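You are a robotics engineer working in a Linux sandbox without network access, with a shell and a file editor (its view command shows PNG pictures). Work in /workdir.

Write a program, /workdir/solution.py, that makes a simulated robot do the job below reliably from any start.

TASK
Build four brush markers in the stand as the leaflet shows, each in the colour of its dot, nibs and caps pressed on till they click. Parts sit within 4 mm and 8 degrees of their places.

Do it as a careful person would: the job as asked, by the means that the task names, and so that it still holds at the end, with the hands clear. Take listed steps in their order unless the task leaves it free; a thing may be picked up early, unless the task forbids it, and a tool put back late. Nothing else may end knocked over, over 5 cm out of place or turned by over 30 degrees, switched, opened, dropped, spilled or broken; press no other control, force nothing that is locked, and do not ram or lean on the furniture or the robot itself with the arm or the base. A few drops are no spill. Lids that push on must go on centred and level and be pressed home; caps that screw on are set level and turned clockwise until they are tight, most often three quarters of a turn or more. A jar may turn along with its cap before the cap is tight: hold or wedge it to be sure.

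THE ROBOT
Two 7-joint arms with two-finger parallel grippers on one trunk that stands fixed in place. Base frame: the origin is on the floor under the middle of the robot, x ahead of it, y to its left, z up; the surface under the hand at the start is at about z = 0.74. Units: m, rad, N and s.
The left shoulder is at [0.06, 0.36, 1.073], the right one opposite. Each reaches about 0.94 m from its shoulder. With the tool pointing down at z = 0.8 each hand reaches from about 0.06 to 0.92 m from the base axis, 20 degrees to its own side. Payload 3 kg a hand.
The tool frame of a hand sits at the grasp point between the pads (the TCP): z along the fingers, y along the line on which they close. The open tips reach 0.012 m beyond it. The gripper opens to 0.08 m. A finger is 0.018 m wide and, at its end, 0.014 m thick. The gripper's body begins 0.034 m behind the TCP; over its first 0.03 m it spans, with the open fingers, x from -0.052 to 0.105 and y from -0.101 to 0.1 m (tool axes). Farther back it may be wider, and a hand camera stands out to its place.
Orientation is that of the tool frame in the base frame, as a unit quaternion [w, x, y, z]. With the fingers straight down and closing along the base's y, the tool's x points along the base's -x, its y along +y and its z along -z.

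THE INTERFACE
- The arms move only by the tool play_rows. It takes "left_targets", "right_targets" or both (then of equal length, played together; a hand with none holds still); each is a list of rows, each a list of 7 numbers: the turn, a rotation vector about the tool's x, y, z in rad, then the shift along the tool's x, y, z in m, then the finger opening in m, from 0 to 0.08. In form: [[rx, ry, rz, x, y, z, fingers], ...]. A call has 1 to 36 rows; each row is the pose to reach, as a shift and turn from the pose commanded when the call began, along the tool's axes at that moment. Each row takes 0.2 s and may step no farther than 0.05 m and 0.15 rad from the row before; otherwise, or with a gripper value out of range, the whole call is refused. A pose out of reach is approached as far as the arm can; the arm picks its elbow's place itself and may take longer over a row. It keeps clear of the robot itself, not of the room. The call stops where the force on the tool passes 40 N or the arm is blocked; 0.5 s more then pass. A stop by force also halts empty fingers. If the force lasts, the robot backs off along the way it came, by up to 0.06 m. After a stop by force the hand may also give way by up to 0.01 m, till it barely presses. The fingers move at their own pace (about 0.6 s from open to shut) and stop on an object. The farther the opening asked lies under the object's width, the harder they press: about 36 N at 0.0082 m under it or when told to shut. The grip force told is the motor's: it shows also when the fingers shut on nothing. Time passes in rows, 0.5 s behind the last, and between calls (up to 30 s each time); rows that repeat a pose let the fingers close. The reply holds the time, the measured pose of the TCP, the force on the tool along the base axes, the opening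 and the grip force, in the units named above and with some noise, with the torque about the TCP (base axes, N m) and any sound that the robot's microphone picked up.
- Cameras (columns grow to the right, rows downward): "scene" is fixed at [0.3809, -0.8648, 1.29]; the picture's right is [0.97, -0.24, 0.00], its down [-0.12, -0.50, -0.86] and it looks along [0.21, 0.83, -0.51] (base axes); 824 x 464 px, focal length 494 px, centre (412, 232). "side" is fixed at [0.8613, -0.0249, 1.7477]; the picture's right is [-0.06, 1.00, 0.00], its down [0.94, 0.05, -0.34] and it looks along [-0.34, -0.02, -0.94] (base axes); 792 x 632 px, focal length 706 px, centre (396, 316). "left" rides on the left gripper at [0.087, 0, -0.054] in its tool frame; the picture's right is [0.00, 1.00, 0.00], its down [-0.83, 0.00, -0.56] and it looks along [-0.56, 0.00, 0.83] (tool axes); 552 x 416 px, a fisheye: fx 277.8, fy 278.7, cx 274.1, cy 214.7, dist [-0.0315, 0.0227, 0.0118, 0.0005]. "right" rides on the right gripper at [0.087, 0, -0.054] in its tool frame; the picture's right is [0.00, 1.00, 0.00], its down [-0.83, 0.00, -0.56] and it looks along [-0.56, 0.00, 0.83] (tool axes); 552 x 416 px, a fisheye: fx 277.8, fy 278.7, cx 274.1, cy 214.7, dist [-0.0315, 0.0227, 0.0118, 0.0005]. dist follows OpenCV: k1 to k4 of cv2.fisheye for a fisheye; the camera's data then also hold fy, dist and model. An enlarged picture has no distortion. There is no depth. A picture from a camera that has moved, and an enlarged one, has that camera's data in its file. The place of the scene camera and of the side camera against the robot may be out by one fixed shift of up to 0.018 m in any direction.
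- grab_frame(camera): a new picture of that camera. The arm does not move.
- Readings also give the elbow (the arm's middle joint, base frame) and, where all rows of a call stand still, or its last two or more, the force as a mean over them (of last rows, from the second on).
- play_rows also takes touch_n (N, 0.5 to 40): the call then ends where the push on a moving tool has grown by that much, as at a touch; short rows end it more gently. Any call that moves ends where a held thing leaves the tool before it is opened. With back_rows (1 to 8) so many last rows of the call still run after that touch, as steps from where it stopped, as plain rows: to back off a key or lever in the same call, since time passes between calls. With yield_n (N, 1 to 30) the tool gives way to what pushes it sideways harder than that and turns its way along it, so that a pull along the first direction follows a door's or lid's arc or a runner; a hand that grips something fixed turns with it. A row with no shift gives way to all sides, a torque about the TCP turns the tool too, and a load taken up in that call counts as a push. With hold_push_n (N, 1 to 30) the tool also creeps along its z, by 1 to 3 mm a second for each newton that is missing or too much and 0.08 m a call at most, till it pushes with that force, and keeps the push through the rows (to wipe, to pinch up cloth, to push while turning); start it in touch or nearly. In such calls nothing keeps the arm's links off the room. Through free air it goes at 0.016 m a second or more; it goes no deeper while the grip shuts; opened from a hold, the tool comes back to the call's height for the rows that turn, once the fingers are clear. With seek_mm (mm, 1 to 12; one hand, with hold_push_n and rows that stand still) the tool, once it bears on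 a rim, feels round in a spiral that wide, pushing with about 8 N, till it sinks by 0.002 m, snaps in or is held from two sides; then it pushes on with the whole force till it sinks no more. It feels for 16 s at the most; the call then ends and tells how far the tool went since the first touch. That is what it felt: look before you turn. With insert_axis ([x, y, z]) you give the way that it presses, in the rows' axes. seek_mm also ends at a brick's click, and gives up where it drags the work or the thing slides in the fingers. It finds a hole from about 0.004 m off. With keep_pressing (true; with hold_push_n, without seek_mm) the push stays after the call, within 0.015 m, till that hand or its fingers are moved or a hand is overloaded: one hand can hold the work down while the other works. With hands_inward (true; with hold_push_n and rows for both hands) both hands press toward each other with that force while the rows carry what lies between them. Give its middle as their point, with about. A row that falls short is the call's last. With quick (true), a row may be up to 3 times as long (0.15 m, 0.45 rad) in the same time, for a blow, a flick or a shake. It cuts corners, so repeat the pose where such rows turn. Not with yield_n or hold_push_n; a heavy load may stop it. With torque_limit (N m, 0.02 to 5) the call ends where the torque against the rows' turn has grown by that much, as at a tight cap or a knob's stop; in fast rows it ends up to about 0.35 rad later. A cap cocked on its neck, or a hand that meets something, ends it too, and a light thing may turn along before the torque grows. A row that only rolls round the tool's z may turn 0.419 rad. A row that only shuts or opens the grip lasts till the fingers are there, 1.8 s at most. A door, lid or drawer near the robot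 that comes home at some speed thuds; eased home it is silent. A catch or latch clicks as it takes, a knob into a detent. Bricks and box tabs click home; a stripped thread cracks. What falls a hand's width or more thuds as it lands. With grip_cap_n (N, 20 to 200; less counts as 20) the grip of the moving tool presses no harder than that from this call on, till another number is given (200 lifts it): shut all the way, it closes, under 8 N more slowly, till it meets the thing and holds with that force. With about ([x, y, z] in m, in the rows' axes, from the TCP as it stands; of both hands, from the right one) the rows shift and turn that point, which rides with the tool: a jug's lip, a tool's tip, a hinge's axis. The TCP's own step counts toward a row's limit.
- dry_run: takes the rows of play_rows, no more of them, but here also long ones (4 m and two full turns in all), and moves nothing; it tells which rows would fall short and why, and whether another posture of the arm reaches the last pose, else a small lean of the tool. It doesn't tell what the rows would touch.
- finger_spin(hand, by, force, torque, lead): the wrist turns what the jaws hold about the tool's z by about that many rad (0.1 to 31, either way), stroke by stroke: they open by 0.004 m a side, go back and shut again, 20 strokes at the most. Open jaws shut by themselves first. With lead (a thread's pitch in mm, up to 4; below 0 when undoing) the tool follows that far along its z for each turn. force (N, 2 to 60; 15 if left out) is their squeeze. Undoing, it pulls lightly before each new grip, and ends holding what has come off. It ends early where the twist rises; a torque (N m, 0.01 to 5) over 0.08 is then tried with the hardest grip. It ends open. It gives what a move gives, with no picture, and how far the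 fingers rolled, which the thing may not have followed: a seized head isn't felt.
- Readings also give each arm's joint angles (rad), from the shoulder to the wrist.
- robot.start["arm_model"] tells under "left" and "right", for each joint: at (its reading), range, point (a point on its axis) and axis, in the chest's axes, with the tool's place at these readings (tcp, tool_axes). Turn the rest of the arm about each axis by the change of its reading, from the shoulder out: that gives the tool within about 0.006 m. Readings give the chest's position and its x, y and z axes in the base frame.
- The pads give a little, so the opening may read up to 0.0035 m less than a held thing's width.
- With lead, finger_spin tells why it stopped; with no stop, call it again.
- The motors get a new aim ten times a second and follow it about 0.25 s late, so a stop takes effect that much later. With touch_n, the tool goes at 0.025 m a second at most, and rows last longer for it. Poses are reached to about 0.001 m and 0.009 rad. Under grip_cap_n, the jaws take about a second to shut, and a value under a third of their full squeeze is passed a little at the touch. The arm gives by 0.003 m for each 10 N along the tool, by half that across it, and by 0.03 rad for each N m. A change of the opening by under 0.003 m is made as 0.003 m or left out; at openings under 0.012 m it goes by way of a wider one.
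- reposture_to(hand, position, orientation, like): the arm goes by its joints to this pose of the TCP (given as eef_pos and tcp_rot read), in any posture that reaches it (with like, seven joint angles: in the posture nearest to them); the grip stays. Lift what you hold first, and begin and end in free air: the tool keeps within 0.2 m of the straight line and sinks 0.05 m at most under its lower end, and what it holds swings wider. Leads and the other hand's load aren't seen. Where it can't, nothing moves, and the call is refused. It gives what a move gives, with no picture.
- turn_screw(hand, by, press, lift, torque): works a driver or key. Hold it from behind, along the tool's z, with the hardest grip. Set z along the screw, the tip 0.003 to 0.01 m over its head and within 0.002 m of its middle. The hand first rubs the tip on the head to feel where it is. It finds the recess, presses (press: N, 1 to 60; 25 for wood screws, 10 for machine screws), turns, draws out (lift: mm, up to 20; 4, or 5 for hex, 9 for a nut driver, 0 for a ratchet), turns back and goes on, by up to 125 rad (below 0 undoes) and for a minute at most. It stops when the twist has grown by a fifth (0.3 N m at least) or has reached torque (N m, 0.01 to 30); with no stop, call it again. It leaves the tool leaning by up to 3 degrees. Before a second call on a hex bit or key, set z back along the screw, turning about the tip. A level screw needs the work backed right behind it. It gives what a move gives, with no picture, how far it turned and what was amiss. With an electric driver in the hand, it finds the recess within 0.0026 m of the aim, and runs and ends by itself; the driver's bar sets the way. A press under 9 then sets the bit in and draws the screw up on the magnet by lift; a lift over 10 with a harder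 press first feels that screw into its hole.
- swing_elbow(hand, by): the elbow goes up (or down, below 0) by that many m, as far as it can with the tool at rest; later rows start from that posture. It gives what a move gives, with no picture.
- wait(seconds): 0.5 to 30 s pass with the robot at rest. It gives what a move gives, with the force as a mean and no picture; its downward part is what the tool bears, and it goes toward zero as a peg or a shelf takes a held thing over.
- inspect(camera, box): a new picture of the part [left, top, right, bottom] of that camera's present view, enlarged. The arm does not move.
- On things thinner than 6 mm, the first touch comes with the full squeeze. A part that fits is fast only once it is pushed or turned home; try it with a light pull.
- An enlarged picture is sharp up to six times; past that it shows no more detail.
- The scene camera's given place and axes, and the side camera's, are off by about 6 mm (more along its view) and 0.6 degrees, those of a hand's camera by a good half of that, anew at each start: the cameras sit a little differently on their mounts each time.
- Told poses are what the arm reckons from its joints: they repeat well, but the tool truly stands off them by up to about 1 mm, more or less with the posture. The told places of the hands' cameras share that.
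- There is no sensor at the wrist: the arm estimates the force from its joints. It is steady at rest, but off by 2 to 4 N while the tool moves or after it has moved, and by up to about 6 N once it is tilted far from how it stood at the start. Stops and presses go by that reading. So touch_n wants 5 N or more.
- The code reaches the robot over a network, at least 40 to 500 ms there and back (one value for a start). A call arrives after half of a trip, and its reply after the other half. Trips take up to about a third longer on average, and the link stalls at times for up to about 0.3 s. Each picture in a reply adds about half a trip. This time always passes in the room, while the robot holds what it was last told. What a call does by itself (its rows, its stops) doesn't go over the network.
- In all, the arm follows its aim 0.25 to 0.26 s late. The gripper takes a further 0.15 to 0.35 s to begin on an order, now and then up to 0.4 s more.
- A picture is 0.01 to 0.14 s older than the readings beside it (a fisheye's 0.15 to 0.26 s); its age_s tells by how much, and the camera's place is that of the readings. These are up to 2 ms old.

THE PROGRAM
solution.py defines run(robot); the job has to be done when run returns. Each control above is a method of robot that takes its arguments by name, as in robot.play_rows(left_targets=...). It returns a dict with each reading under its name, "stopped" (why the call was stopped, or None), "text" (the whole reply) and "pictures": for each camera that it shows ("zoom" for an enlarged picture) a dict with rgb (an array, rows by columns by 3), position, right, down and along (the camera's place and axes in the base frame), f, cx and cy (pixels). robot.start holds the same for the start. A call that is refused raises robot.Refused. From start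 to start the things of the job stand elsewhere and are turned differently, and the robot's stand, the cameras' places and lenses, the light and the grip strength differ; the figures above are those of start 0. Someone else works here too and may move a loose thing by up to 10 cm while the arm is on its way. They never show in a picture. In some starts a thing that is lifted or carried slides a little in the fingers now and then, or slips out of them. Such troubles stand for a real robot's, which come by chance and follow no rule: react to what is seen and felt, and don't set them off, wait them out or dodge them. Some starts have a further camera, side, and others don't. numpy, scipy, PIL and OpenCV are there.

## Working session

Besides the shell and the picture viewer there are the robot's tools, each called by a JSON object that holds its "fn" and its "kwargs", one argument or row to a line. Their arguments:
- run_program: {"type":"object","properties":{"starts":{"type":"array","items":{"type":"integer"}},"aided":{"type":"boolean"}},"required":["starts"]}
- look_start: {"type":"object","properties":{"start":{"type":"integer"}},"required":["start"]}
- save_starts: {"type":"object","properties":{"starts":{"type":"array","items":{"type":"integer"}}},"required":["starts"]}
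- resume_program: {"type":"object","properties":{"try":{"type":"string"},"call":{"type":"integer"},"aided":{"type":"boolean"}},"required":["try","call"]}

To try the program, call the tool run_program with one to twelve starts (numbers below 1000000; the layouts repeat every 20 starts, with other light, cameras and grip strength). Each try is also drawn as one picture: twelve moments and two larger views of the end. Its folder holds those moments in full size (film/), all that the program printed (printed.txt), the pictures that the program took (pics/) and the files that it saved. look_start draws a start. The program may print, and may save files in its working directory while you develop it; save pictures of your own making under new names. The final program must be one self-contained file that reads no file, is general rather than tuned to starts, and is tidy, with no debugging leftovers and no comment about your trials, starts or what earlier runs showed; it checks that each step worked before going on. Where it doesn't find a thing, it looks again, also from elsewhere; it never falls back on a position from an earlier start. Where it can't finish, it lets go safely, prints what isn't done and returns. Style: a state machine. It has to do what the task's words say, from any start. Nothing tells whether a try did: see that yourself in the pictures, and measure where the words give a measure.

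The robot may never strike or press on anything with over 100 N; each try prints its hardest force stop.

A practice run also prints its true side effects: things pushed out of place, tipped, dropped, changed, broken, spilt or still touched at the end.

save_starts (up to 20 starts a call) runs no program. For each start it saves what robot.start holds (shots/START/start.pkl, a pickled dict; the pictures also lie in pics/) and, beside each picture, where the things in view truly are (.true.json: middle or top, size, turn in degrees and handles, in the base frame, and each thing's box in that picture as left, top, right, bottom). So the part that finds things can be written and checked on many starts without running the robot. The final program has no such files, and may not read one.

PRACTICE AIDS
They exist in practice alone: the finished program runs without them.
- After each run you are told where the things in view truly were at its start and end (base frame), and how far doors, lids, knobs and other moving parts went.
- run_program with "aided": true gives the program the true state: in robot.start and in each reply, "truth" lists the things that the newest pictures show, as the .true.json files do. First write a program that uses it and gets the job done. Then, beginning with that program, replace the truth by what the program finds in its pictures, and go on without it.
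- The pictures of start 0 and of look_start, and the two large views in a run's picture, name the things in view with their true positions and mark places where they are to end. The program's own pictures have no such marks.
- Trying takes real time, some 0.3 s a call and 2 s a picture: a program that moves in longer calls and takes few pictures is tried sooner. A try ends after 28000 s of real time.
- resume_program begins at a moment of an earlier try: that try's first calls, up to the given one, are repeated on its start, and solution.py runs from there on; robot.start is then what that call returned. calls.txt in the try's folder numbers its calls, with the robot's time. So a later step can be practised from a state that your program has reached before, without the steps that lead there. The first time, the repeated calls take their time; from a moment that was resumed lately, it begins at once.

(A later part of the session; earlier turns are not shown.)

```bash
cd /workdir; cat src/10_geometry.py src/20_kit.py
```

```text
"""Builds four brush markers in their stand: barrels, cartridges, nibs, caps.

The hand cameras are calibrated on the stand. Parts are found by colour and
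measured by their outlines. A lying part is taken with the hand leaning toward
its lower end, so that a quarter turn of the hand stands it upright and leaves
the camera looking at the joint from the side. A part that can't be taken that
way is first laid down on a free patch of the board.
"""
from collections import namedtuple
from contextlib import suppress
from functools import cached_property, lru_cache
from itertools import permutations, product

import cv2
import numpy as np
from scipy.spatial.transform import Rotation

# ---------------------------------------------------------------- geometry

X, Y, Z = np.eye(3)
MM = 0.001


def norm(v):
    return np.linalg.norm(v, axis=-1)


def unit(v):
    return v / np.maximum(norm(v), 1e-12)[..., None]


def ramp(value, zero, one):
    return np.clip((value - zero) / (one - zero), 0, 1)


def turn(axis, degrees):
    return Rotation.from_rotvec(axis * np.radians(degrees)).as_matrix()


def degrees_between(a, b):
    return np.degrees(np.arctan2(norm(np.cross(a, b)), a @ b))


def turn_onto(a, b):
    """The shortest turn that brings direction a onto direction b."""
    return turn(unit(np.cross(a, b)), degrees_between(a, b))


def across(axis):
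    """Two directions at right angles to the axis and to each other."""
    first = unit(np.cross(axis, Z if abs(axis[2]) < 0.9 else X))
    return first, np.cross(axis, first)


def spokes(axis, count):
    angles = np.linspace(0, 2 * np.pi, count, endpoint=False)
    return np.stack([np.cos(angles), np.sin(angles)], 1) @ across(axis)


def square_to(axis, v):
    """The direction nearest to v that is at right angles to the axis."""
    return unit(v - axis * (v @ axis))


def direction(azimuth, rise=0.0):
    return turn(Z, azimuth) @ turn(Y, -rise) @ X


def steps(low, high, pitch):
    return np.linspace(low, high, int(np.ceil(abs(high - low) / pitch - 1e-9)) + 1)


def grid(xs, ys, zs=(0,)):
    return np.stack(np.meshgrid(xs, ys, zs, indexing="ij"), -1)


def either_way(*sizes):
    return [0] + [sign * size for size in sizes for sign in (1, -1)]


class Frame:
    """A position p with axes R. Calling it maps points out of the frame."""

    def __init__(self, p=(0, 0, 0), R=None):
        self.p = np.array(p, float)
        self.R = np.eye(3) if R is None else R

    @classmethod
    def from_vector(cls, v):
        return cls(v[:3], Rotation.from_rotvec(v[3:6]).as_matrix())

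    def __call__(self, points):
        return np.asarray(points) @ self.R.T + self.p

    def __mul__(self, other):
        return Frame(self(other.p), self.R @ other.R)

    def local(self, points):
        return (np.asarray(points) - self.p) @ self.R

    def inverse(self):
        return Frame(-self.p @ self.R, self.R.T)

    def shifted(self, by):
        return Frame(self.p + by, self.R)

    def rotvec(self):
        return Rotation.from_matrix(self.R).as_rotvec()


class Box:
    """A block given by its x, y and z ranges in a frame, in mm."""

    def __init__(self, frame, *ranges):
        low, high = np.sort(np.array(ranges, float) * MM).T
        self.frame = frame * Frame((low + high) / 2)
        self.half = (high - low) / 2

    def distance(self, points):
        excess = abs(self.frame.local(points)) - self.half
        return norm(np.maximum(excess, 0)) + np.minimum(excess.max(-1), 0)

    def surface(self, pitch):
        points = grid(*(steps(-half, half, pitch) for half in self.half))
        return self.frame(points[(abs(points) >= self.half).any(-1)])

    def hides(self, eye, points):
        """Whether the block lies between the eye and each of the points."""
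        start = self.frame.local(eye)
        way = self.frame.local(points) - start + 1e-12
        a, b = (-self.half - start) / way, (self.half - start) / way
        enter, leave = np.minimum(a, b).max(-1), np.maximum(a, b).min(-1)
        return (enter < leave) & (enter < 1) & (leave > 0)


# ----------------------------------------------------------------- the kit

class Shape:
    """A turned part, given in mm. Stations run along its axis, from the end that goes down.

    outline: (station, radius) pairs     bands: the stations of its white rings
    seat: its lower end over the stand   stroke: how far it slides in or on
    grips: the stations to hold it by    drop: how far it may sink home by itself
    """

    def __init__(self, name, outline, bands, seat, stroke, grips, drop):
        self.name = name
        self.stations, self.radii = np.array(outline, float).T * MM
        self.bands = np.array(bands, float).reshape(-1, 2) * MM
        self.grips = np.array(grips) * MM
        self.seat, self.stroke, self.drop = seat * MM, stroke * MM, drop * MM
        self.clicks = not drop
        self.length = self.stations[-1]
        self.radius = self.radii.max()
        self.reversible = np.allclose(self.radii, self.radii[::-1])

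    def radius_at(self, station):
        return np.interp(station, self.stations, self.radii)


BARREL = Shape("barrel", [(0, 8.2), (1.6, 9.8), (78, 9.8), (78.01, 6.87), (85, 6.87), (86, 6.2)],
               bands=[(66, 70), (72, 73)], seat=-36, stroke=36, grips=(50, 47, 60, 70), drop=26)
CARTRIDGE = Shape("cartridge", [(0, 3.9), (1, 4.9), (87, 4.9), (88, 3.9)],
                  bands=[(4, 8), (80, 84)], seat=-24, stroke=74, grips=(78, 68, 58), drop=40)
NIB = Shape("nib", [(0, 8.6), (24, 8.6), (27.1, 7.7), (36, 3.55), (36.01, 3.05), (40, 2.8),
                    (44, 1.7), (47, 0.3)], bands=[], seat=42, stroke=22, grips=(20, 23), drop=0)
CAP = Shape("cap", [(0, 10.5), (50, 10.5), (51, 9.5)],
            bands=[(1, 5)], seat=42, stroke=47, grips=(29, 36, 22), drop=0)
SHAPES = (BARREL, CARTRIDGE, NIB, CAP)

Part = namedtuple("Part", "shape colour")

# Hue, how far it may stray (degrees), the saturation that a part shows at least, and by how
# much that falls for each degree of hue: this tells yellow from wood under any colour cast.
COLOURS = {"pink": (340, 24, 0.3, 0), "yellow": (53, 16, 0.48, 0.01),
           "teal": (168, 32, 0.33, 0), "purple": (279, 33, 0.33, 0)}

# The stand's frame: origin on its top amid the holes, y along them, dots on the -x side.
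HOLES = np.outer([-1.5, -0.5, 0.5, 1.5], Y) * 58 * MM
HOLE_RADIUS = 11.4 * MM
DOT_RADIUS = 8 * MM
TOP_DOTS = HOLES - 30 * MM * X
FRONT_DOTS = HOLES - 43 * MM * X - 22.4 * MM * Z
SLOTS = np.array([(52, 185 + 44 * i, -40) for i in range(5)]) * MM
BOARD_TOP = -44 * MM
TABLE_TOP = -56 * MM

# The board and what is built onto it, as blocks in the stand's frame (mm).
STAND = ((-43, 27), (-125, 125), (-44, 0))
TABLE = ((-2000, 2000), (-2000, 2000), (-300, -56))
BOARD = ((-248, 121), (-400, 400), (-100, -44))
HOLDER = ((37, 67), (165, 381), (-44, -18))
RAILS = [((x - 4, x + 4), (166, 384), (-44, -36)) for x in (-123, -68)]
CHOCKS = [((x - 4, x + 4), (y + side * 10.5, y + side * 14), (-36, -28))
          for x in (-123, -68) for y in range(189, 355, 55) for side in (-1, 1)]
STRIPS = [((-83, -53), (-372, -172), (-44, -40)), ((17, 47), (-372, -180), (-44, -40))]
PEGS = [((x - r, x + r), (y - r, y + r), (-40, -31))
        for x, r, last in ((-68, 6, -190), (32, 7, -195)) for y in (-355, -300, -245, last)]
NEXT_WORKPLACE = ((45, 500), (-1500, -525), (-56, 10))
FIXTURES = [TABLE, BOARD, STAND, HOLDER, *RAILS, *CHOCKS, *STRIPS, *PEGS, NEXT_WORKPLACE]
LEAFLET_WIDTH, LEAFLET_HEIGHT, LEAFLET_LEAN = 415, 305, 30


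class Body:
    """A shape somewhere in space: its lower end and the direction to its top."""

    def __init__(self, shape, foot, axis):
        self.shape = shape
        self.foot = np.array(foot, float)
        self.axis = unit(np.array(axis, float))

    @classmethod
    def around(cls, shape, middle, axis):
        return cls(shape, middle - unit(axis) * shape.length / 2, axis)

    @property
    def middle(self):
        return self.at(self.shape.length / 2)

    @property
    def upright(self):
        return abs(self.axis[2]) > 0.9

    def at(self, station):
        return self.foot + np.multiply.outer(station, self.axis)

    def moved(self, frame):
        return Body(self.shape, frame(self.foot), frame.R @ self.axis)

    def shifted(self, by):
        return Body(self.shape, self.foot + by, self.axis)

    def turned(self, hinge, degrees):
        return Body.around(self.shape, self.middle, turn(hinge, degrees) @ self.axis)

    def motion_to(self, other):
        """The motion with the least turn that brings this body into the other's place."""
        R = turn_onto(self.axis, other.axis)
        return Frame(other.foot - R @ self.foot, R)

    def apart(self, other):
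        """How far the ends of the two bodies are from each other at most."""
        ends = np.array([0, self.shape.length])
        return norm(self.at(ends) - other.at(ends)).max()

    def rings(self, stations, count=16):
        radii = self.shape.radius_at(stations)
        return self.at(stations)[:, None] + np.multiply.outer(radii, spokes(self.axis, count))

    def surface(self):
        return self.rings(steps(0, self.shape.length, 6 * MM), 12).reshape(-1, 3)

    def distance(self, points):
        offset = points - self.foot
        station = offset @ self.axis
        side = np.sqrt(abs((offset ** 2).sum(-1) - station ** 2)) - self.shape.radius_at(station)
        end = np.maximum(-station, station - self.shape.length)
        return (np.hypot(np.maximum(side, 0), np.maximum(end, 0))
                + np.minimum(np.maximum(side, end), 0))

    def hides(self, eye, points):
        """Whether the body lies between the eye and each of the points."""
        back = unit(eye - points)
        nearest = ((self.middle - points) * back).sum(-1)
        reach = np.maximum(nearest[:, None] + steps(-0.04, 0.04, 2 * MM), 0)
        return self.distance(points[:, None] + back[:, None] * reach[..., None]).min(1) < -0.2 * MM

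    def contour(self, eye, finest=0):
        """Where its colour ends as seen from the eye: points, tangents, outward directions.

        The borders of stripes narrower than finest are left out.
        """
        shape, axis, pitch = self.shape, self.axis, 2 * MM
        height = (eye - self.foot) @ axis
        toward = eye - self.at(height)
        span = max(norm(toward), 1e-6)
        toward = toward / span
        side = np.cross(axis, toward)
        stations = np.r_[0, shape.stations, shape.length]
        radii = np.r_[0, shape.radii, 0]
        faces = unit(np.stack([np.diff(stations), -np.diff(radii)], 1))
        pieces = []

        def circle(radius):
            angles = steps(-np.pi, np.pi, 0.75 * pitch / radius)[:-1]
            return np.outer(np.cos(angles), toward) + np.outer(np.sin(angles), side)

        def facing(points, normals):
            return (unit(eye - points) * normals).sum(1)

        def distinct(station):
            borders = np.r_[0, shape.bands.ravel()]
            return (abs(borders - station) < finest).sum() < 2

        for i, (outward, upward) in enumerate(faces):
            cosine = (radii[i] - (height - stations[i]) * upward / max(outward, 1e-6)) / span
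            if stations[i + 1] - stations[i] > 2.5 * MM and abs(cosine) < 1:
                along = steps(stations[i] + MM, stations[i + 1] - MM, pitch)
                for low, high in shape.bands:
                    along = along[(along < low - MM) | (along > high + MM)]
                for sign in (-1, 1):
                    radial = cosine * toward + sign * np.sqrt(1 - cosine ** 2) * side
                    points = self.at(along) + np.outer(shape.radius_at(along), radial)
                    pieces.append(np.broadcast_arrays(points, outward * axis - upward * radial,
                                                      outward * radial + upward * axis))
            if i and radii[i] > MM and distinct(stations[i]):
                radials = circle(radii[i])
                points = self.at(stations[i]) + radii[i] * radials
                below, above = (face[0] * radials + face[1] * axis for face in faces[i - 1:i + 1])
                convex = faces[i - 1, 0] * upward > faces[i - 1, 1] * outward
                rim = convex & (facing(points, below) * facing(points, above) < 0)
                weights = abs(facing(points, above))[:, None], abs(facing(points, below))[:, None]
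                pieces.append((points[rim], np.cross(axis, radials)[rim],
                               unit(below * weights[0] + above * weights[1])[rim]))
        for band in shape.bands:
            for station, sign in zip(band, (1, -1)):
                radials = circle(shape.radius)
                points = self.at(station) + shape.radius * radials
                front = (facing(points, radials) > 0.35) & distinct(station)
                pieces.append(np.broadcast_arrays(points[front], np.cross(axis, radials)[front],
                                                  sign * axis))
        return [np.vstack(column) for column in zip(*pieces)]
```

```bash
cd /workdir; cat src/30_vision.py src/40_scene.py
```

```text
# ------------------------------------------------------------------ vision

SURE = 0.6      # how well a contour has to be met for a thing to count as seen
COMPASS = [direction(azimuth) for azimuth in range(0, 360, 10)]


def camera_frame(picture):
    axes = np.stack([picture[name] for name in ("right", "down", "along")], 1)
    return Frame(picture["position"], Rotation.from_matrix(axes).as_matrix())


def sample(image, pixels):
    pixels = np.clip(np.atleast_2d(pixels), -9999, 9999).astype(np.float32)
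    if pixels.ndim == 2:
        return sample(image, pixels[None])[0]
    return cv2.remap(image, pixels, None, cv2.INTER_LINEAR)


class View:
    """A picture without distortion, with the camera's place and what blocks its sight."""

    def __init__(self, picture, correction=Frame()):
        self.rgb = picture["rgb"].astype(np.float32)
        self.told = camera_frame(picture)
        self.camera = self.told * correction
        self.f = picture["f"]
        self.centre = np.array([picture["cx"], picture["cy"]]) - 0.5
        self.size = np.array(self.rgb.shape[1::-1])
        self.tool = None
        self.blinds = []
        self.likenesses = {}

    @cached_property
    def smooth(self):
        return cv2.GaussianBlur(self.rgb, (0, 0), 0.8)

    @cached_property
    def hsv(self):
        """Hue, saturation and value; the saturation of nearly black pixels is played down."""
        return cv2.split(cv2.cvtColor(self.smooth + 4, cv2.COLOR_RGB2HSV))

    def likeness(self, colour):
        """For each pixel, from 0 to 1, how much it looks like a part of this colour."""
        if colour not in self.likenesses:
            hue, stray, least, fall = COLOURS[colour]
            off = (self.hsv[0] - hue + 180) % 360 - 180
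            self.likenesses[colour] = (ramp(abs(off), stray + 5, stray - 5)
                                       * ramp(self.hsv[1] + fall * off, least - 0.12, least + 0.06))
        return self.likenesses[colour]

    def project(self, points, camera=None):
        local = (camera or self.camera).local(points)
        return self.centre + self.f * local[..., :2] / np.maximum(local[..., 2:], 1e-3)

    def scale(self, point):
        """Pixels to the metre at that point."""
        return self.f / max(self.camera.local(point)[2], 0.02)

    def shows(self, points, solids=(), border=3):
        pixels = self.project(points)
        seen = ((pixels > border) & (pixels < self.size - 1 - border)).all(-1)
        for solid in [*self.blinds, *solids]:
            seen[seen] = ~solid.hides(self.camera.p, points[seen])
        return seen

    def normals(self, points, tangents, outward=None):
        pixels = self.project(points)
        normals = unit(self.project(points + 1e-4 * tangents) - pixels)[:, ::-1] * [1, -1]
        if outward is not None:
            normals *= np.sign(((self.project(points + 1e-4 * outward) - pixels)
                                * normals).sum(1, keepdims=True))
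        return pixels, normals

    def edges(self, pixels, normals, reach, colour=None):
        """The best edge within reach along each normal, and whether there is one.

        With a colour, it has to be an edge at which that colour ends.
        """
        count = int(2 * reach) + 11
        offsets = np.arange(-count, count + 1) / 2
        lines = pixels[:, None] + normals[:, None] * offsets[:, None]
        shades = sample(self.smooth, lines)
        slope = norm(shades[:, 12:-8] - shades[:, 8:-12])
        offsets = offsets[10:-10]
        merit = slope / (slope + 15) * (1 - 0.3 * (offsets / reach) ** 2)
        if colour:
            like = sample(self.likeness(colour), lines)
            inside = np.max([0.7 * like[:, :-20], like[:, 4:-16], like[:, 7:-13]], 0)
            merit *= np.maximum(inside - 0.85 * like[:, 16:-4], 0)
        peak = (slope[:, 1:-1] >= slope[:, :-2]) & (slope[:, 1:-1] >= slope[:, 2:])
        merit = merit[:, 1:-1] * peak
        rows, best = np.arange(len(pixels)), merit.argmax(1)
        before, at, after = (slope[rows, best + k] for k in range(3))
        shift = np.clip((before - after) / np.minimum(before - 2 * at + after, -1e-6), -1, 1) / 4
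        found = (merit[rows, best] > 0.13) & (at > 5)
        return pixels + normals * (offsets[best + 1] + shift)[:, None], found

    def plan(self, image, frame, xs, ys):
        """The image as seen on the x-y plane of a frame: rows along x, columns along y."""
        return sample(image, self.project(frame(grid(xs, ys)[:, :, 0])))


def fill_hull(image, pixels, value):
    corners = np.clip(pixels, -9999, 9999).reshape(-1, 2).round().astype(np.int32)
    cv2.fillConvexPoly(image, cv2.convexHull(corners), value)


def correlate(image, pattern):
    return cv2.matchTemplate(image, pattern, cv2.TM_CCORR)


def match_on_plane(view, image, plane, spans, pattern, pitch, yaws):
    """Where a pattern fits best on a level plane: (correlation, frame at its middle)."""
    xs, ys = (np.arange(-span, span, pitch) for span in spans)
    middle = (np.array(pattern.shape) - 1) / 2 * pitch
    mean = np.full(pattern.shape, 1 / pattern.size, np.float32)
    pattern = (pattern - pattern.mean()) / pattern.std() * mean
    best = (-1, plane)
    for yaw in yaws:
        frame = plane * Frame(R=turn(Z, yaw))
        plan = view.plan(image, frame, xs, ys)
        variance = correlate(plan ** 2, mean) - correlate(plan, mean) ** 2
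        fit = correlate(plan, pattern) / np.sqrt(variance + 0.003)
        row, column = np.unravel_index(fit.argmax(), fit.shape)
        if fit[row, column] > best[0]:
            best = (fit[row, column], frame * Frame([xs[row] + middle[0], ys[column] + middle[1], 0]))
    return best


def spot_stand(view, plane, spans, yaws):
    """A first guess at the stand, a pale block with four dark holes: (correlation, frame)."""
    pitch = 3 * MM
    points = grid(np.arange(-18, 19), np.arange(-46, 47)) * pitch
    pattern = Box(Frame(), *STAND).distance(points[:, :, 0]) <= 0
    for centres, radius in ((HOLES, HOLE_RADIUS), (TOP_DOTS, DOT_RADIUS)):
        pattern &= norm(points - centres).min(-1) > radius
    pattern = cv2.GaussianBlur(pattern.astype(np.float32), (0, 0), 1)
    return match_on_plane(view, view.smooth.min(2) / 255, plane, spans, pattern, pitch, yaws)


def spot_leaflet(view, stand):
    """The leaflet's lower edge, where white paper meets the wood: (correlation, frame)."""
    pitch = 3 * MM
    x, y, _ = np.moveaxis(grid(np.arange(-7, 8), np.arange(-82, 83))[:, :, 0] * pitch, -1, 0)
    pattern = ((x > 0) & (abs(y) < LEAFLET_WIDTH * MM / 2)).astype(np.float32)
    paleness = view.smooth.min(2) / (view.smooth.max(2) + 10)
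    return match_on_plane(view, paleness, stand * Frame([0.26, 0, TABLE_TOP]), (0.13, 0.45),
                          pattern, pitch, range(-25, 26))


def read_dots(views, stands):
    """The colours of the dots, hole by hole."""
    shades = np.mean([sample(view.smooth, view.project(stand(TOP_DOTS)))
                      for view, stand in zip(views, stands)], 0)
    hues = cv2.cvtColor(shades[None], cv2.COLOR_RGB2HSV)[0, :, 0]
    return max(permutations(COLOURS), key=lambda order: sum(
        np.cos(np.radians(hue - COLOURS[colour][0])) for hue, colour in zip(hues, order)))


def stand_lines(eye):
    """The stand's sharp lines that face the eye, in its frame: points and tangents."""
    circles = [(TOP_DOTS, DOT_RADIUS, Z), (HOLES, HOLE_RADIUS, Z), (FRONT_DOTS, DOT_RADIUS, -X)]
    pieces = [(centre + radius * spokes(normal, 24), np.cross(normal, spokes(normal, 24)))
              for centres, radius, normal in circles
              for centre in centres if unit(eye - centre) @ normal > 0.3]
    xs, ys, _ = np.array(STAND) * MM
    for x in xs:
        pieces.append(np.broadcast_arrays(x * X + np.outer(steps(*ys * 0.9, 8 * MM), Y), Y))
    for y in ys:
        pieces.append(np.broadcast_arrays(y * Y + np.outer(steps(*xs * 0.6, 4 * MM), X), X))
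    return [np.vstack(column) for column in zip(*pieces)]


def solve(misses, doubts, v, outlier, noise):
    """A Gauss-Newton step on robustly weighted misses and plainly weighted doubts."""
    def both(v):
        return np.r_[misses(v) / noise, doubts(v)]

    value = both(v)
    slopes = np.stack([(both(v + 1e-6 * e) - value) / 1e-6 for e in np.eye(len(v))], 1)
    count = len(value) - len(doubts(v))
    change = np.zeros(len(v))
    weights = np.ones(len(value))
    for _ in range(8):
        weights[:count] = 1 / (1 + ((value + slopes @ change)[:count] * noise / outlier) ** 2)
        change = -np.linalg.solve(slopes.T * weights @ slopes, slopes.T * weights @ value)
    return v + change


def match_stand(view, stand, slack, solids=()):
    """Finds edges near the stand's lines.

    Gives their misses (m) as a function of stand and camera, and how many were looked for.
    """
    points, tangents = stand_lines(stand.local(view.camera.p))
    seen = view.shows(stand(points), solids)
    pixels, normals = view.normals(stand(points), tangents @ stand.R.T)
    scale = view.scale(stand.p)
    edges, found = view.edges(pixels, normals, max(slack * scale, 1.5))

    def misses(stand, camera=None):
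        return ((view.project(stand(points), camera) - edges) * normals).sum(1)[seen & found] / scale

    return misses, seen.sum()


def fit_stand(view, guess, solids=()):
    """The stand near a guess as this view shows it, and the share of its lines that was met."""
    def stand(v):
        return guess * Frame.from_vector(np.r_[v[:3], 0, 0, v[3]])

    v = np.zeros(4)
    for slack in np.array([4, 4, 3, 2, 1.5, 1]) * MM:
        misses, count = match_stand(view, stand(v), slack, solids)
        v = solve(lambda v: misses(stand(v)), lambda v: v / 0.05, v, slack / 3, MM)
    return stand(v), (abs(misses(stand(v))) < 0.7 * MM).sum() / max(count, 80)


def calibrate(views, stands):
    """From one camera's views and the stand as each shows it: the true stand and camera mount."""
    matches = [match_stand(view, stand, MM)[0] for view, stand in zip(views, stands)]

    def unpack(v):
        return stands[0] * Frame.from_vector(np.r_[v[:3], 0, 0, v[3]]), Frame.from_vector(v[4:])

    def misses(v):
        stand, mount = unpack(v)
        return np.concatenate([match(stand, view.told * mount)
                               for view, match in zip(views, matches)])

    v = np.zeros(10)
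    for outlier in np.array([20, 5, 1, 0.5]) * MM:
        v = solve(misses, lambda v: v / np.r_[[0.1] * 4, [0.005] * 6], v, outlier, MM)
    return unpack(v)


def spot_bodies(view, likeness, plane, shapes):
    """For each patch of colour on a level plane, the bodies that cover it best."""
    pitch, half = 1.5 * MM, 34
    xs, ys = np.arange(-0.28, 0.34, pitch), np.arange(-0.66, 0.46, pitch)
    plan = cv2.morphologyEx(np.uint8(view.plan(likeness, plane, xs, ys) > 0.45), cv2.MORPH_CLOSE,
                            cv2.getStructuringElement(cv2.MORPH_ELLIPSE, (11, 11)))
    count, labels, stats, centres = cv2.connectedComponentsWithStats(plan)
    areas = stats[:, cv2.CC_STAT_AREA] * (pitch / MM) ** 2
    eye = plane.local(view.camera.p)

    def cover(patch, body):
        rays = body.rings(body.shape.stations).reshape(-1, 3) - eye
        shadow = eye - rays * eye[2] / np.minimum(rays[:, 2:], -0.01) - body.middle
        pattern = np.zeros((2 * half + 1,) * 2, np.float32)
        fill_hull(pattern, shadow[:, 1::-1] / pitch + half, 1)
        _, score, _, (column, row) = cv2.minMaxLoc(correlate(patch, pattern))
        return score, body.shifted(np.array([row - half, column - half, 0]) * pitch).moved(plane)

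    for label in sorted(range(1, count), key=lambda label: -areas[label]):
        if not 250 < areas[label] < 7000:
            continue
        spot = np.r_[[xs[0], ys[0]] + centres[label, ::-1] * pitch, 0]
        patch = cv2.getRectSubPix(np.float32(labels == label), (4 * half + 1,) * 2,
                                  tuple(centres[label]))
        patch = cv2.GaussianBlur(patch, (0, 0), 1) - 0.3
        guesses = []
        for shape in shapes:
            lying = [cover(patch, Body.around(shape, spot, axis)) for axis in COMPASS]
            best = np.argmax([score for score, _ in lying])
            middle = spot + Z * (shape.length / 2 - 9 * MM)
            guesses += [lying[best], lying[best - len(COMPASS) // 2]]
            guesses += [cover(patch, Body.around(shape, middle, axis)) for axis in (Z, -Z)]
        least = 0.75 * max(score for score, _ in guesses)
        yield [body for score, body in guesses if score > least]


def near(guess, reach, angle):
    """Doubts that keep a body near a guess."""
    return lambda body: np.r_[(body.middle - guess.middle) / reach, (body.axis - guess.axis) / angle]


def fit_body(view, body, colour, solids):
    """Fits a body's contour to a view. Gives how well it was met, from 0 to 1, and the body."""
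    doubts = near(body, 3 * MM, 0.03) if body.upright else near(body, 7 * MM, 0.15)
    sight = np.linspace(body.middle, view.camera.p, 20)
    solids = [solid for solid in solids if solid.distance(sight).min() < 0.05]

    def varied(v):
        return Body.around(body.shape, body.middle + v[:3], body.axis + v[3:] @ sideways)

    def misses(v):
        new = varied(v)
        moved = new.foot + (points - body.foot) @ turn_onto(body.axis, new.axis).T
        return ((view.project(moved) - edges) * normals).sum(1)[seen & found] * pixel

    for slack in np.array([4, 4, 3, 2, 1.5, 1, 0.6, 0.6, 0.6, 0.6]) * MM:
        pixel, sideways = 1 / view.scale(body.middle), across(body.axis)
        points, tangents, outward = body.contour(view.camera.p, 2.5 * pixel)
        seen = view.shows(points, [body, *solids])
        pixels, normals = view.normals(points, tangents, outward)
        edges, found = view.edges(pixels, normals, max(slack / pixel, 1.5), colour)
        v = solve(misses, lambda v: doubts(varied(v)), np.zeros(5), max(slack / 4, pixel / 2),
                  max(slack, 2.5 * pixel))
        met = 1 / (1 + (misses(v) / (0.3 * MM + 0.6 * pixel)) ** 2)
        body = varied(v)
        if (seen & found).sum() < 0.3 * seen.sum():
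            break
    return met.sum() / max(seen.sum(), 0.3 * len(seen)), body


def best_fit(view, guesses, colour, solids):
    """The best fit from these guesses. A body looks much alike tipped toward the eye and away."""
    fits = [fit_body(view, guess, colour, solids) for guess in guesses]
    support, body = max(fits, key=lambda fit: fit[0], default=(0, None))
    if support < 0.3 or body.upright:
        return support, body
    fits.sort(key=lambda fit: -fit[0])
    for (_, guess), angle in product(fits[:2], (25, -25)):
        hinge = unit(np.cross(guess.axis, view.camera.p - guess.middle))
        fits.append(fit_body(view, guess.turned(hinge, angle), colour, solids))
    return max(fits, key=lambda fit: fit[0] - 0.06 * abs(fit[1].axis[2]))


def coloured(view, likeness, body):
    """The share of a body's picture that has the colour."""
    return sample(likeness, view.project(body.surface())).mean()


# --------------------------------------------------------------- the scene

class Scene:
    """What has been seen of the workplace."""

    def __init__(self):
        self.stand = None
        self.leaflet = None
        self.dots = tuple(COLOURS)
        self.loose = {}
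        self.mounted = set()
        self.spare_slots = list(SLOTS)

    def fixtures(self):
        """The blocks to keep off, the leaflet last. What hasn't been seen gets a wide berth."""
        if not self.stand:
            return [Box(Frame(), (250, 2000), (-2000, 2000), (0, 990))]
        edge = self.leaflet or self.stand * Frame([0.14, 0, TABLE_TOP])
        half = LEAFLET_WIDTH / 2 + 3 if self.leaflet else 450
        sheet = Box(edge * Frame(R=turn(Y, LEAFLET_LEAN)), (-4, 120), (-half, half),
                    (0, LEAFLET_HEIGHT))
        return [Box(self.stand, *ranges) for ranges in FIXTURES] + [sheet]

    def hole(self, part):
        return self.stand(HOLES[self.dots.index(part.colour)])

    def seat(self, part):
        return Body(part.shape, self.hole(part) + part.shape.seat * Z, Z)

    def on_seat(self, part):
        body, seat = self.loose[part], self.seat(part)
        return norm(body.middle - seat.middle) < 4 * MM and degrees_between(body.axis, Z) < 6

    def bodies(self):
        return {**self.loose, **{part: self.seat(part) for part in self.mounted}}

    def solids(self, but=None):
        spares = [Body(CARTRIDGE, self.stand(slot), Z) for slot in self.spare_slots if self.stand]
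        return self.fixtures() + spares + [body for part, body in self.bodies().items() if part != but]

    def in_the_open(self, part, eye):
        points = self.loose[part].at(steps(0.3, 1, 0.1) * part.shape.length)
        return np.any([solid.hides(eye, points) for solid in self.solids(part)], 0).mean() < 0.2

    def in_sight(self, view, body, solids):
        """Whether the view shows enough of the body, and enough from the side, to judge it."""
        if abs(unit(body.middle - view.camera.p) @ body.axis) > 0.88:
            return False
        points = body.contour(view.camera.p)[0]
        return view.shows(points).mean() > 0.7 and view.shows(points, solids).mean() > 0.25

    def settled(self, body, eye):
        """A lying body moved a little along the line of sight, so that it rests on something."""
        if abs(body.axis[2]) > 0.6:
            return body
        body = Body.around(body.shape, body.middle, body.axis * [1, 1, abs(body.axis[2]) > 0.06])
        stations = steps(0, body.shape.length, 2 * MM)
        keel = body.at(stations) - np.outer(body.shape.radius_at(stations), square_to(body.axis, Z))
        ray = body.middle - eye
        doubt = 0.018 * abs(ray[2]) + MM
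        gaps = [np.inf]
        for box in self.fixtures()[:-1]:
            local = box.frame.local(keel)
            gaps.extend(local[(abs(local[:, :2]) < box.half[:2]).all(1), 2] - box.half[2])
        gap = min(gap for gap in gaps if gap > -doubt)
        return body.shifted(ray * gap / abs(ray[2])) if gap < doubt else body

    def update(self, view):
        """Takes in what a view shows of the loose parts. Gives the parts that it showed."""
        seen = {Part(body.shape, colour): self.settled(body, view.camera.p)
                for colour in COLOURS for body in self.detect(view, colour)}
        self.loose = {part: body for part, body in self.loose.items()
                      if coloured(view, view.likeness(part.colour), body) > 0.2
                      or not self.in_sight(view, body, self.solids(part))}
        for new in seen.values():
            self.loose = {part: body for part, body in self.loose.items()
                          if new.distance(body.middle) > 0}
            self.spare_slots = [slot for slot in self.spare_slots
                                if norm(self.stand(slot) - new.foot) > 12 * MM]
        self.loose.update(seen)
        return seen

    def detect(self, view, colour):
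        """The loose bodies of a colour that the view shows."""
        likeness = view.likeness(colour).copy()
        shapes = [shape for shape in SHAPES if Part(shape, colour) not in self.mounted]
        fixed = self.fixtures() + [self.seat(part) for part in self.mounted]
        solids = fixed + [body for part, body in self.loose.items() if part.colour != colour]

        def erase(points):
            if view.shows(points).any():
                fill_hull(likeness, view.project(points), 0)

        def candidates():
            places = [self.seat(Part(shapes[0], colour))]
            places += [Body(CARTRIDGE, slot, Z) for slot in self.stand(SLOTS) if CARTRIDGE in shapes]
            yield [body for body in places if coloured(view, likeness, body) > 0.25]
            yield from spot_bodies(view, likeness, self.stand.shifted((BOARD_TOP + 9 * MM) * Z), shapes)

        for dots, normal in ((TOP_DOTS, Z), (FRONT_DOTS, X)):
            erase(self.stand(dots[self.dots.index(colour)] + 1.25 * DOT_RADIUS * spokes(normal, 12)))
        for shape in set(SHAPES) - set(shapes):
            erase(self.seat(Part(shape, colour)).surface())
        while shapes:
            fits = (best_fit(view, [body for body in guesses if self.in_sight(view, body, fixed)],
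                             colour, solids) for guesses in candidates())
            found = next((body for support, body in fits if support > SURE), None)
            if not found:
                return
            shapes.remove(found.shape)
            erase(found.surface())
            yield found
```

```bash
cd /workdir; cat src/50_arm.py src/60_plan.py
```

```text
# ---------------------------------------------------------------- the robot

WIDE_OPEN = 0.08
PAD = (9 * MM, 11.5 * MM)       # a pad's outer corner along the tool's x and z
TOUCH = 7                       # N
LINK_RADIUS = 0.07
STRAIGHT_ELBOW = 0.467          # the fourth joint's angle at full stretch
HAND_BLOCKS = [((-22, 22), (-104, 104), (-50, -34)), ((-28, 28), (-106, 106), (-112, -50)),
               ((-54, -28), (-17, 17), (-85, -48)), ((28, 88), (-8, 8), (-102, -72)),
               ((-45, 45), (-95, 60), (-190, -112))]
CAMERA_BLOCK = ((-14, 14), (-14, 14), (-31, -2))


class Setback(Exception):
    """A step didn't work out."""


def finger_blocks(opening):
    gap = opening / 2 / MM
    return [((-half, half), (side * (gap + inner), side * (gap + outer)), zs)
            for half, inner, outer, zs in ((9, 0, 14.5, (-7, 12)), (10, 1, 21, (-16, -7)),
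                                           (11, 1, 26, (-34, -16))) for side in (-1, 1)]


def hand_axes(yaw, lean):
    """Fingers down, then leaning away from the camera's side, then turned about the vertical."""
    return turn(Z, yaw) @ turn(Y, 180 - lean)


def rotations(axis, angles):
    return Rotation.from_rotvec(np.outer(angles, axis))


def angle_about(axis, u, v):
    return np.arctan2(np.cross(u, v) @ axis, (u * v).sum(-1) - (u @ axis) * (v @ axis))


def two_turns(a, b, u, v, sign):
    """The angles about the square axes a and b that turn u into v, and whether there are any."""
    rest = (u * u).sum(-1) - (v @ a) ** 2 - (u @ b) ** 2
    between = (np.outer(v @ a, a) + np.outer(u @ b, b)
               + np.outer(sign * np.sqrt(np.maximum(rest, 0)), np.cross(a, b)))
    return angle_about(a, between, v), angle_about(b, u, between), rest >= 0


class Kinematics:
    """A seven-joint arm whose first three axes meet, as do its fifth and sixth."""

    def __init__(self, model, chest):
        self.at = np.array(model["at"])
        self.low, self.high = np.array(model["range"]).T
        self.points = chest([*model["point"], model["tcp"]])
        self.axes = unit(np.array(model["axis"]) @ chest.R.T)
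        self.tool = Rotation.from_matrix(chest.R @ np.array(model["tool_axes"]).T)

    def forward(self, postures):
        """For each posture, the tool's frame and points along the forearm."""
        total = Rotation.identity(len(postures))
        points = [np.tile(self.points[0], (len(postures), 1))]
        for axis, angles, link in zip(self.axes, (postures - self.at).T, np.diff(self.points, axis=0)):
            total = total * rotations(axis, angles)
            points.append(points[-1] + total.apply(link))
        forearms = np.linspace(points[3], points[4], 6, axis=1)
        return [(Frame(p, R), forearm) for p, R, forearm in zip(points[7], total.as_matrix(), forearms)]

    def postures(self, pose):
        """The postures that reach a pose, over the range of the last joint."""
        axes = self.axes
        shoulder, _, _, elbow, wrist, _, flange, tcp = self.points
        roll, wrist_sign, shoulder_sign = grid(
            steps(self.low[6], self.high[6], 0.04) - self.at[6], (1, -1), (1, -1)).reshape(-1, 3).T
        whole = Rotation.from_matrix(pose.R) * self.tool.inv()
        reach = (rotations(axes[6], roll).apply(whole.inv().apply(shoulder - pose.p) + tcp - flange)
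                 + flange - wrist)
        fore, upper = wrist - elbow, shoulder - elbow
        cosine = (fore @ fore + upper @ upper - norm(reach) ** 2) / (2 * norm(fore) * norm(upper))
        bent = angle_about(axes[3], fore, upper)
        bend = bent - np.sign(bent) * np.arccos(np.clip(cosine, -1, 1))
        twist, nod, possible = two_turns(axes[4], axes[5], reach,
                                         rotations(axes[3], -bend).apply(upper) - fore, wrist_sign)
        for axis, angles in zip(axes[:2:-1], (roll, nod, twist, bend)):
            whole = whole * rotations(axis, -angles)
        swing, lift, _ = two_turns(axes[0], axes[1], axes[2], whole.apply(axes[2]), shoulder_sign)
        spin = (rotations(axes[1], -lift) * rotations(axes[0], -swing) * whole).as_rotvec() @ axes[2]
        angles = np.stack([swing, lift, spin, bend, twist, nod, roll], 1) + self.at
        angles = (angles - self.low) % (2 * np.pi) + self.low
        return angles[possible & (abs(cosine) < 1) & (angles < self.high).all(1)]

    def posture(self, pose, like, within=np.inf):
        """An easy posture for a pose, away from the limits and near another one, or None."""
        postures = self.postures(pose)
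        room = np.minimum(postures - self.low, self.high - postures)
        room[:, 3] = np.minimum(room[:, 3], (postures[:, 3] - STRAIGHT_ELBOW) / 2)
        change = abs(postures - like)
        cost = (40 * (np.maximum(0.3 - room, 0) ** 2).sum(1) + 0.3 * postures[:, 2] ** 2
                + (0.15 + 1 / within) * change.sum(1))
        cost[(room.min(1) < 0.07) | (change.max(1) > within)] = np.inf
        return postures[cost.argmin()] if np.isfinite(cost).any() else None


class Link:
    """The robot, with its latest readings and a count of the clicks that it has heard."""

    def __init__(self, robot):
        self.robot = robot
        self.readings = robot.start
        self.clicks = 0

    def call(self, control, **arguments):
        try:
            reply = getattr(self.robot, control)(**arguments)
        except self.robot.Refused as refusal:
            raise Setback(f"{control} was refused ({refusal})") from refusal
        if "left_eef_pos" in reply:
            self.readings = reply
        self.clicks += any(sound in str(reply.get("heard")) for sound in ("snap", "click"))
        return reply


class Arm:
    """One arm with its hand and camera. pose and opening are what it was last told."""

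    def __init__(self, link, name):
        start = link.robot.start
        self.link, self.name = link, name
        self.kinematics = Kinematics(start["arm_model"][name],
                                     Frame(start["chest position"], np.array(start["chest axes"]).T))
        self.shoulder = self.kinematics.points[0]
        self.pose = self.measured_pose()
        self.opening = WIDE_OPEN
        self.lens = start["pictures"][name]
        self.mount = self.pose.inverse() * camera_frame(self.lens)
        self.correction = Frame()
        self.shell = lru_cache(self.shell)

    def read(self, what):
        return np.array(self.link.readings[f"{self.name}_{what}"])

    def measured_pose(self):
        return Frame(self.read("eef_pos"),
                     Rotation.from_quat(np.roll(self.read("tcp_rot"), -1)).as_matrix())

    def bearing(self, point):
        x, y, _ = point - self.shoulder
        return np.degrees(np.arctan2(y, x))

    def posture(self, pose, rise=0.0):
        """A posture for the pose raised by so much, from which the hand can sink to the pose."""
        low = self.kinematics.posture(pose, self.read("joint angles"))
        if low is None or not rise:
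            return low
        return self.kinematics.posture(pose.shifted(rise * Z), low, 0.2 + 5 * rise)

    def shell(self, opening):
        """The hand in pieces: points on each, the berth that it needs, its middle and radius."""
        pieces = [(Box(Frame(), *block), 3 * MM if i < 2 else 5 * MM, 0.8 * MM if i < 2 else 2 * MM)
                  for i, block in enumerate(finger_blocks(opening))]
        pieces += [(Box(self.mount, *CAMERA_BLOCK), 7 * MM, 8 * MM)]
        pieces += [(Box(Frame(), *block), 10 * MM, 5 * MM) for block in HAND_BLOCKS]
        return ([box.surface(pitch) for box, pitch, _ in pieces], [berth for _, _, berth in pieces],
                np.array([box.frame.p for box, _, _ in pieces]),
                np.array([norm(box.half) + berth for box, _, berth in pieces]))

    def is_clear(self, pose, opening, solids, extra=0.0):
        """Whether the hand in that pose keeps its berth, and so much more, from the solids."""
        clouds, berths, middles, radii = self.shell(round(opening, 3))
        middles = pose(middles)
        return not any(solid.distance(pose(clouds[i])).min() < berths[i] + extra for solid in solids
                       for i in np.flatnonzero(solid.distance(middles) < radii + extra))

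    def glide(self, goal, pace=0.025, rest=0, **options):
        """Goes straight to the goal, slowing down toward it. Gives why it stopped short, or None."""
        step = self.pose.inverse() * goal
        count = int(np.clip(np.ceil(max(norm(step.p) / pace, norm(step.rotvec()) / 0.07)), 1, 30))
        shares = 1 - np.r_[np.linspace(1, 0, count + 1)[1:], np.zeros(rest)] ** 1.8
        rows = [[*(share * step.rotvec()), *(share * step.p), self.opening] for share in shares]
        reply = self.link.call("play_rows", **{f"{self.name}_targets": np.array(rows).tolist()},
                               **options)
        self.pose = self.measured_pose() if reply["stopped"] else goal
        return reply["stopped"]

    def move(self, goal, **options):
        if stopped := self.glide(goal, **options):
            raise Setback(f"the {self.name} arm was stopped ({stopped})")

    def set_fingers(self, opening):
        if abs(opening - self.opening) > MM:
            self.opening = opening
            self.glide(self.pose, rest=3)

    def route(self, goal, posture, solids, held):
        """The lowest clear way to a goal: (rise before it, postures on it, descent after it)."""
        def climbs(pose, posture):
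            yield 0, posture
            for rise in np.arange(0.03, 0.25, 0.03):
                posture = self.kinematics.posture(pose.shifted(rise * Z), posture, 0.4)
                if posture is None or not self.is_clear(pose.shifted(rise * Z), width, solids):
                    return
                yield rise, posture

        def free(pose, forearm):
            return self.is_clear(pose, width, solids, 12 * MM) and all(
                solid.distance(forearm).min() > LINK_RADIUS
                and (not held or solid.distance(pose(load)).min() > 20 * MM) for solid in solids)

        width, load = float(self.read("opening")), held and held.surface()
        ways = product(climbs(self.pose, self.read("joint angles")), climbs(goal, posture))
        for (rise, first), (descent, last) in sorted(ways, key=lambda way: way[0][0] + way[1][0]):
            path = np.linspace(first, last, 2 + int(norm(last - first) / 0.05))
            if all(free(*place) for place in self.kinematics.forward(path)):
                return rise, path, descent
        raise Setback(f"the {self.name} arm has no clear way")

    def follow(self, path):
        """Goes by the joints along a path, in legs that the tool follows fairly straight."""
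        poses = [pose for pose, _ in self.kinematics.forward(path)]
        track = np.array([pose.p for pose in poses])
        sag = track[[0, -1], 2].min() - track[:, 2].min()
        if sag > 0.03 or norm(track - np.linspace(track[0], track[-1], len(track))).max() > 0.15:
            self.follow(path[:len(path) // 2 + 1])
            self.follow(path[len(path) // 2:])
            return
        reply = self.link.call(
            "reposture_to", hand=self.name, position=track[-1].tolist(), like=path[-1].tolist(),
            orientation=np.roll(Rotation.from_matrix(poses[-1].R).as_quat(), 1).tolist())
        self.pose = self.measured_pose() if reply["stopped"] else poses[-1]
        if reply["stopped"]:
            raise Setback(f"the {self.name} arm was stopped ({reply['stopped']})")

    def travel(self, goal, posture, solids, held=None):
        rise, path, descent = self.route(goal, posture, solids, held)
        if rise:
            self.move(self.pose.shifted(rise * Z))
        self.follow(path)
        if descent:
            self.move(goal)

    def blinds(self, pose, opening):
        return [Box(pose, *block) for block in finger_blocks(opening) + HAND_BLOCKS[:2]]

    def photograph(self, point, radius):
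        """An enlarged picture of what lies within the radius of a point."""
        lens = self.lens
        middle = (self.pose * self.mount).local(point)
        rim = middle + radius * np.array([-X, -Y, X, Y])
        angles = np.arctan2(norm(rim[:, :2]), rim[:, 2])
        spread = angles * np.polyval([*lens["dist"][::-1], 1], angles ** 2)
        pixels = [lens["cx"], lens["cy"]] + lens["f"] * spread[:, None] * unit(rim[:, :2])
        box = np.clip(pixels[range(4), (0, 1, 0, 1)], 0, lens["rgb"].shape[1::-1] * 2)
        reply = self.link.call("inspect", camera=self.name, box=box.astype(int).tolist())
        view = View(reply["pictures"]["zoom"], self.correction)
        view.tool = view.told * self.mount.inverse()
        view.blinds = self.blinds(view.tool, self.read("opening"))
        return view


# ---------------------------------------------------------------- planning

HOVER = 0.04                    # the hand stops so high over its work to look at it
WORKING_TILTS = (50, 57, 43, 64, 36)
ANY_TILT = [sign * tilt for tilt in (90, 70, 110, 55, 125, 40, 140) for sign in (1, -1)]
BITES = np.array([12, 9, 7.2, 5.5, 3.5]) * MM
GAPS = np.array([16, 10, 6]) * MM

# A pose of the tool, the fingers' opening there, and the posture for coming down to it.
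Move = namedtuple("Move", "pose opening posture")


def grip(shape, tilt, station, bite):
    """A part in the hand, in the tool's frame.

    The fingers point down its axis but for the tilt, and their corners pass the axis by the bite.
    """
    axis = turn(Y, tilt) @ -Z
    side = square_to(axis, -Z)
    return Body(shape, -station * axis - (abs(side[::2]) @ PAD - bite) * side, axis)


def bite_on(held):
    side = square_to(held.axis, -Z)
    return abs(side[::2]) @ PAD + held.foot @ side


def holding(held, body, side):
    """The tool's pose that has the held part in the body's place, with the hand on that side."""
    def axes(axis, side):
        side = square_to(axis, side)
        return np.stack([axis, side, np.cross(axis, side)], 1)

    R = axes(body.axis, side) @ axes(held.axis, -Z).T
    return Frame(body.foot - R @ held.foot, R)


def nearby(solids, point):
    return sorted((solid for solid in solids if solid.distance(point) < 0.22),
                  key=lambda solid: solid.distance(point))


def sinks_clear(arm, pose, opening, solids):
    return all(arm.is_clear(pose.shifted(rise * Z), opening, solids) for rise in steps(0, HOVER, 0.01))


def grasps(arm, body, solids, tilts, stations, least_bite=0.6):
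    """Ways to take a body, the plainest first: (the part in the hand, the move)."""
    shape = body.shape
    solids = [*nearby(solids, body.middle), body]
    spins = either_way(*range(15, 180, 15)) if body.upright else either_way(6, 12, 20, 32)
    bites = BITES[BITES >= least_bite * shape.radius]
    for (_, tilt), spin in sorted(product(enumerate(tilts), spins),
                                  key=lambda way: 3 * way[0][0] + abs(way[1])):
        side = turn(body.axis, spin) @ (-X if body.upright else Z)
        if arm.posture(holding(grip(shape, tilt, stations[0], 7 * MM), body, side)) is None:
            continue
        for station, gap, bite in product(stations, GAPS, bites):
            held = grip(shape, tilt, station, bite)
            pose, opening = holding(held, body, side), 2 * shape.radius + gap
            if sinks_clear(arm, pose, opening, solids):
                if (posture := arm.posture(pose, HOVER)) is not None:
                    yield held, Move(pose, opening, posture)
                break


def placing(arm, held, place, sides, drops, rise, solids):
    """The move that lets the held part go as close over a place as there is room for, or None."""
    solids = nearby(solids, place.middle)
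    for side in sides:
        pose = holding(held, place, side)
        for drop, gap in product(drops, GAPS[1:]):
            move = Move(pose.shifted(drop * Z), 2 * held.shape.radius + gap, None)
            if all(arm.is_clear(move.pose, opening, solids)
                   for opening in (move.opening, 2 * held.shape.radius)):
                if (posture := arm.posture(move.pose, rise - drop)) is not None:
                    return move._replace(posture=posture)
                break
    return None


def mounting(arm, scene, part, held):
    """The move that puts the held part on its seat with the camera on the joint, or None."""
    shape = part.shape
    tilt = np.degrees(np.arctan2(-held.axis[0], -held.axis[2]))
    if not 28 < tilt < 72 or (shape.clicks and bite_on(held) < 3.5 * MM):
        return None
    sides = [scene.stand.R @ direction(180 + yaw) for yaw in either_way(8, 16, 25, 40)]
    drops = steps(min(shape.drop, 12 * MM), shape.drop, 4 * MM)
    return placing(arm, held, scene.seat(part), sides, drops, shape.stroke + HOVER, scene.solids(part))


def direct_grasp(arms, scene, part, body):
    """A grasp from which the part can be mounted: (arm, the part in the hand, move), or None."""
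    shape = part.shape
    for arm in arms:
        tilts = [tilt for tilt in WORKING_TILTS
                 if mounting(arm, scene, part, grip(shape, tilt, shape.grips[0], 7 * MM))]
        for held, move in grasps(arm, body, scene.solids(part), tilts, shape.grips, 0.6 * shape.radius):
            if mounting(arm, scene, part, held):
                return arm, held, move
    return None


def laying(arm, arms, scene, part, held):
    """A free place on the board from which the part can be mounted: (body, move), or None."""
    shape, solids = part.shape, scene.solids(part)
    spots = scene.stand(grid((-0.15, -0.11, -0.18), steps(-0.32, 0.32, 0.04),
                             [BOARD_TOP + shape.radius]).reshape(-1, 3))
    handy = scene.stand([-0.15, np.clip(scene.stand.local(arm.shoulder)[1], -0.16, 0.08), BOARD_TOP])
    for spot in sorted(spots, key=lambda spot: norm(spot - handy)):
        if min(solid.distance(spot) for solid in solids[2:]) < shape.length / 2 + 0.025:
            continue
        for azimuth in (0, 180, 30, -30, 150, -150, 60, -60, 120, -120):
            body = Body.around(shape, spot, scene.stand.R @ direction(azimuth))
            move = placing(arm, held, body, [Z], steps(MM, 9 * MM, MM), HOVER, solids)
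            if move and direct_grasp(arms, scene, part, body):
                return body, move
    return None


def any_grasps(arm, body, solids, least_bite):
    shape = body.shape
    middle = shape.stations[shape.radii == shape.radius].mean()
    return grasps(arm, body, solids, ANY_TILT, middle * np.array([1, 1.4, 0.6, 1.7, 0.3]), least_bite)


def plan_grasp(arms, scene, part, least_bite):
    """A direct grasp, else one from which the part can be laid down better, else None."""
    body = scene.loose[part]
    ends = [body, body.turned(across(body.axis)[0], 180)][:1 + part.shape.reversible]
    for body in sorted(ends, key=lambda body: -body.axis[2]):
        if plan := direct_grasp(arms, scene, part, body):
            return plan
    for arm in arms:
        for held, move in any_grasps(arm, body, scene.solids(part), least_bite):
            if laying(arm, arms, scene, part, held):
                return arm, held, move
    return None


def pushes(arm, body, way, solids):
    """Moves that set the shut fingers down where they can push a body by that way."""
    heading = unit(way)
    azimuth = np.degrees(np.arctan2(way[1], way[0]))
    outward = direction(arm.bearing(body.middle) - 90)
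    for lean, yaw, share in product((0, 25, 50), (0, 180, 90, 270), (0.4, 0.15, 0.8)):
        R = turn(outward, lean) @ hand_axes(azimuth + yaw, 0)
        tips = np.vstack(arm.shell(0)[0][:2]) @ R.T
        station = share * body.shape.length
        lowest = tips[tips[:, 2] < tips[:, 2].min() + MM].mean(0)
        touch = Frame(body.at(station) - lowest, R)
        if arm.posture(touch) is None:
            continue
        for height in steps(-3 * MM, 0.55 * body.shape.radius_at(station), 2 * MM):
            starts = (touch.shifted(height * Z - back * heading) for back in steps(0.01, 0.07, 3 * MM))
            start = next((pose for pose in starts if sinks_clear(arm, pose, 0, [body])), None)
            if start and sinks_clear(arm, start := start.shifted(-2 * MM * heading), 0, solids) and all(
                    arm.is_clear(start.shifted(done * way), 0, solids) for done in steps(0, 1, 0.1)):
                if (posture := arm.posture(start, HOVER)) is not None:
                    yield Move(start, 0.0, posture)
                break


def plan_shove(arms, scene, part):
    """A push that leaves room to take a part that is hemmed in: (arm, move, way), or None."""
    body = scene.loose[part]
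    solids = nearby(scene.solids(part), body.middle)
    surface = body.surface()
    for length, angle in product((0.02, 0.035, 0.055, 0.09, 0.14), range(0, 360, 30)):
        way = length * turn(Z, angle) @ square_to(Z, body.axis + MM * X)
        pushed = body.shifted(way - 4 * MM * unit(way))
        swept = (surface + np.outer(steps(0, 1, 0.1), way)[:, None]).reshape(-1, 3)
        if scene.stand.local(pushed.middle)[0] < -0.2 or any(
                solid.distance(swept).min() < min(solid.distance(surface).min(), 0) - MM
                for solid in solids):
            continue
        for arm in arms:
            if any(any_grasps(arm, pushed, solids, 0.6)):
                for move in pushes(arm, body, way, solids):
                    return arm, move, way
    return None
```

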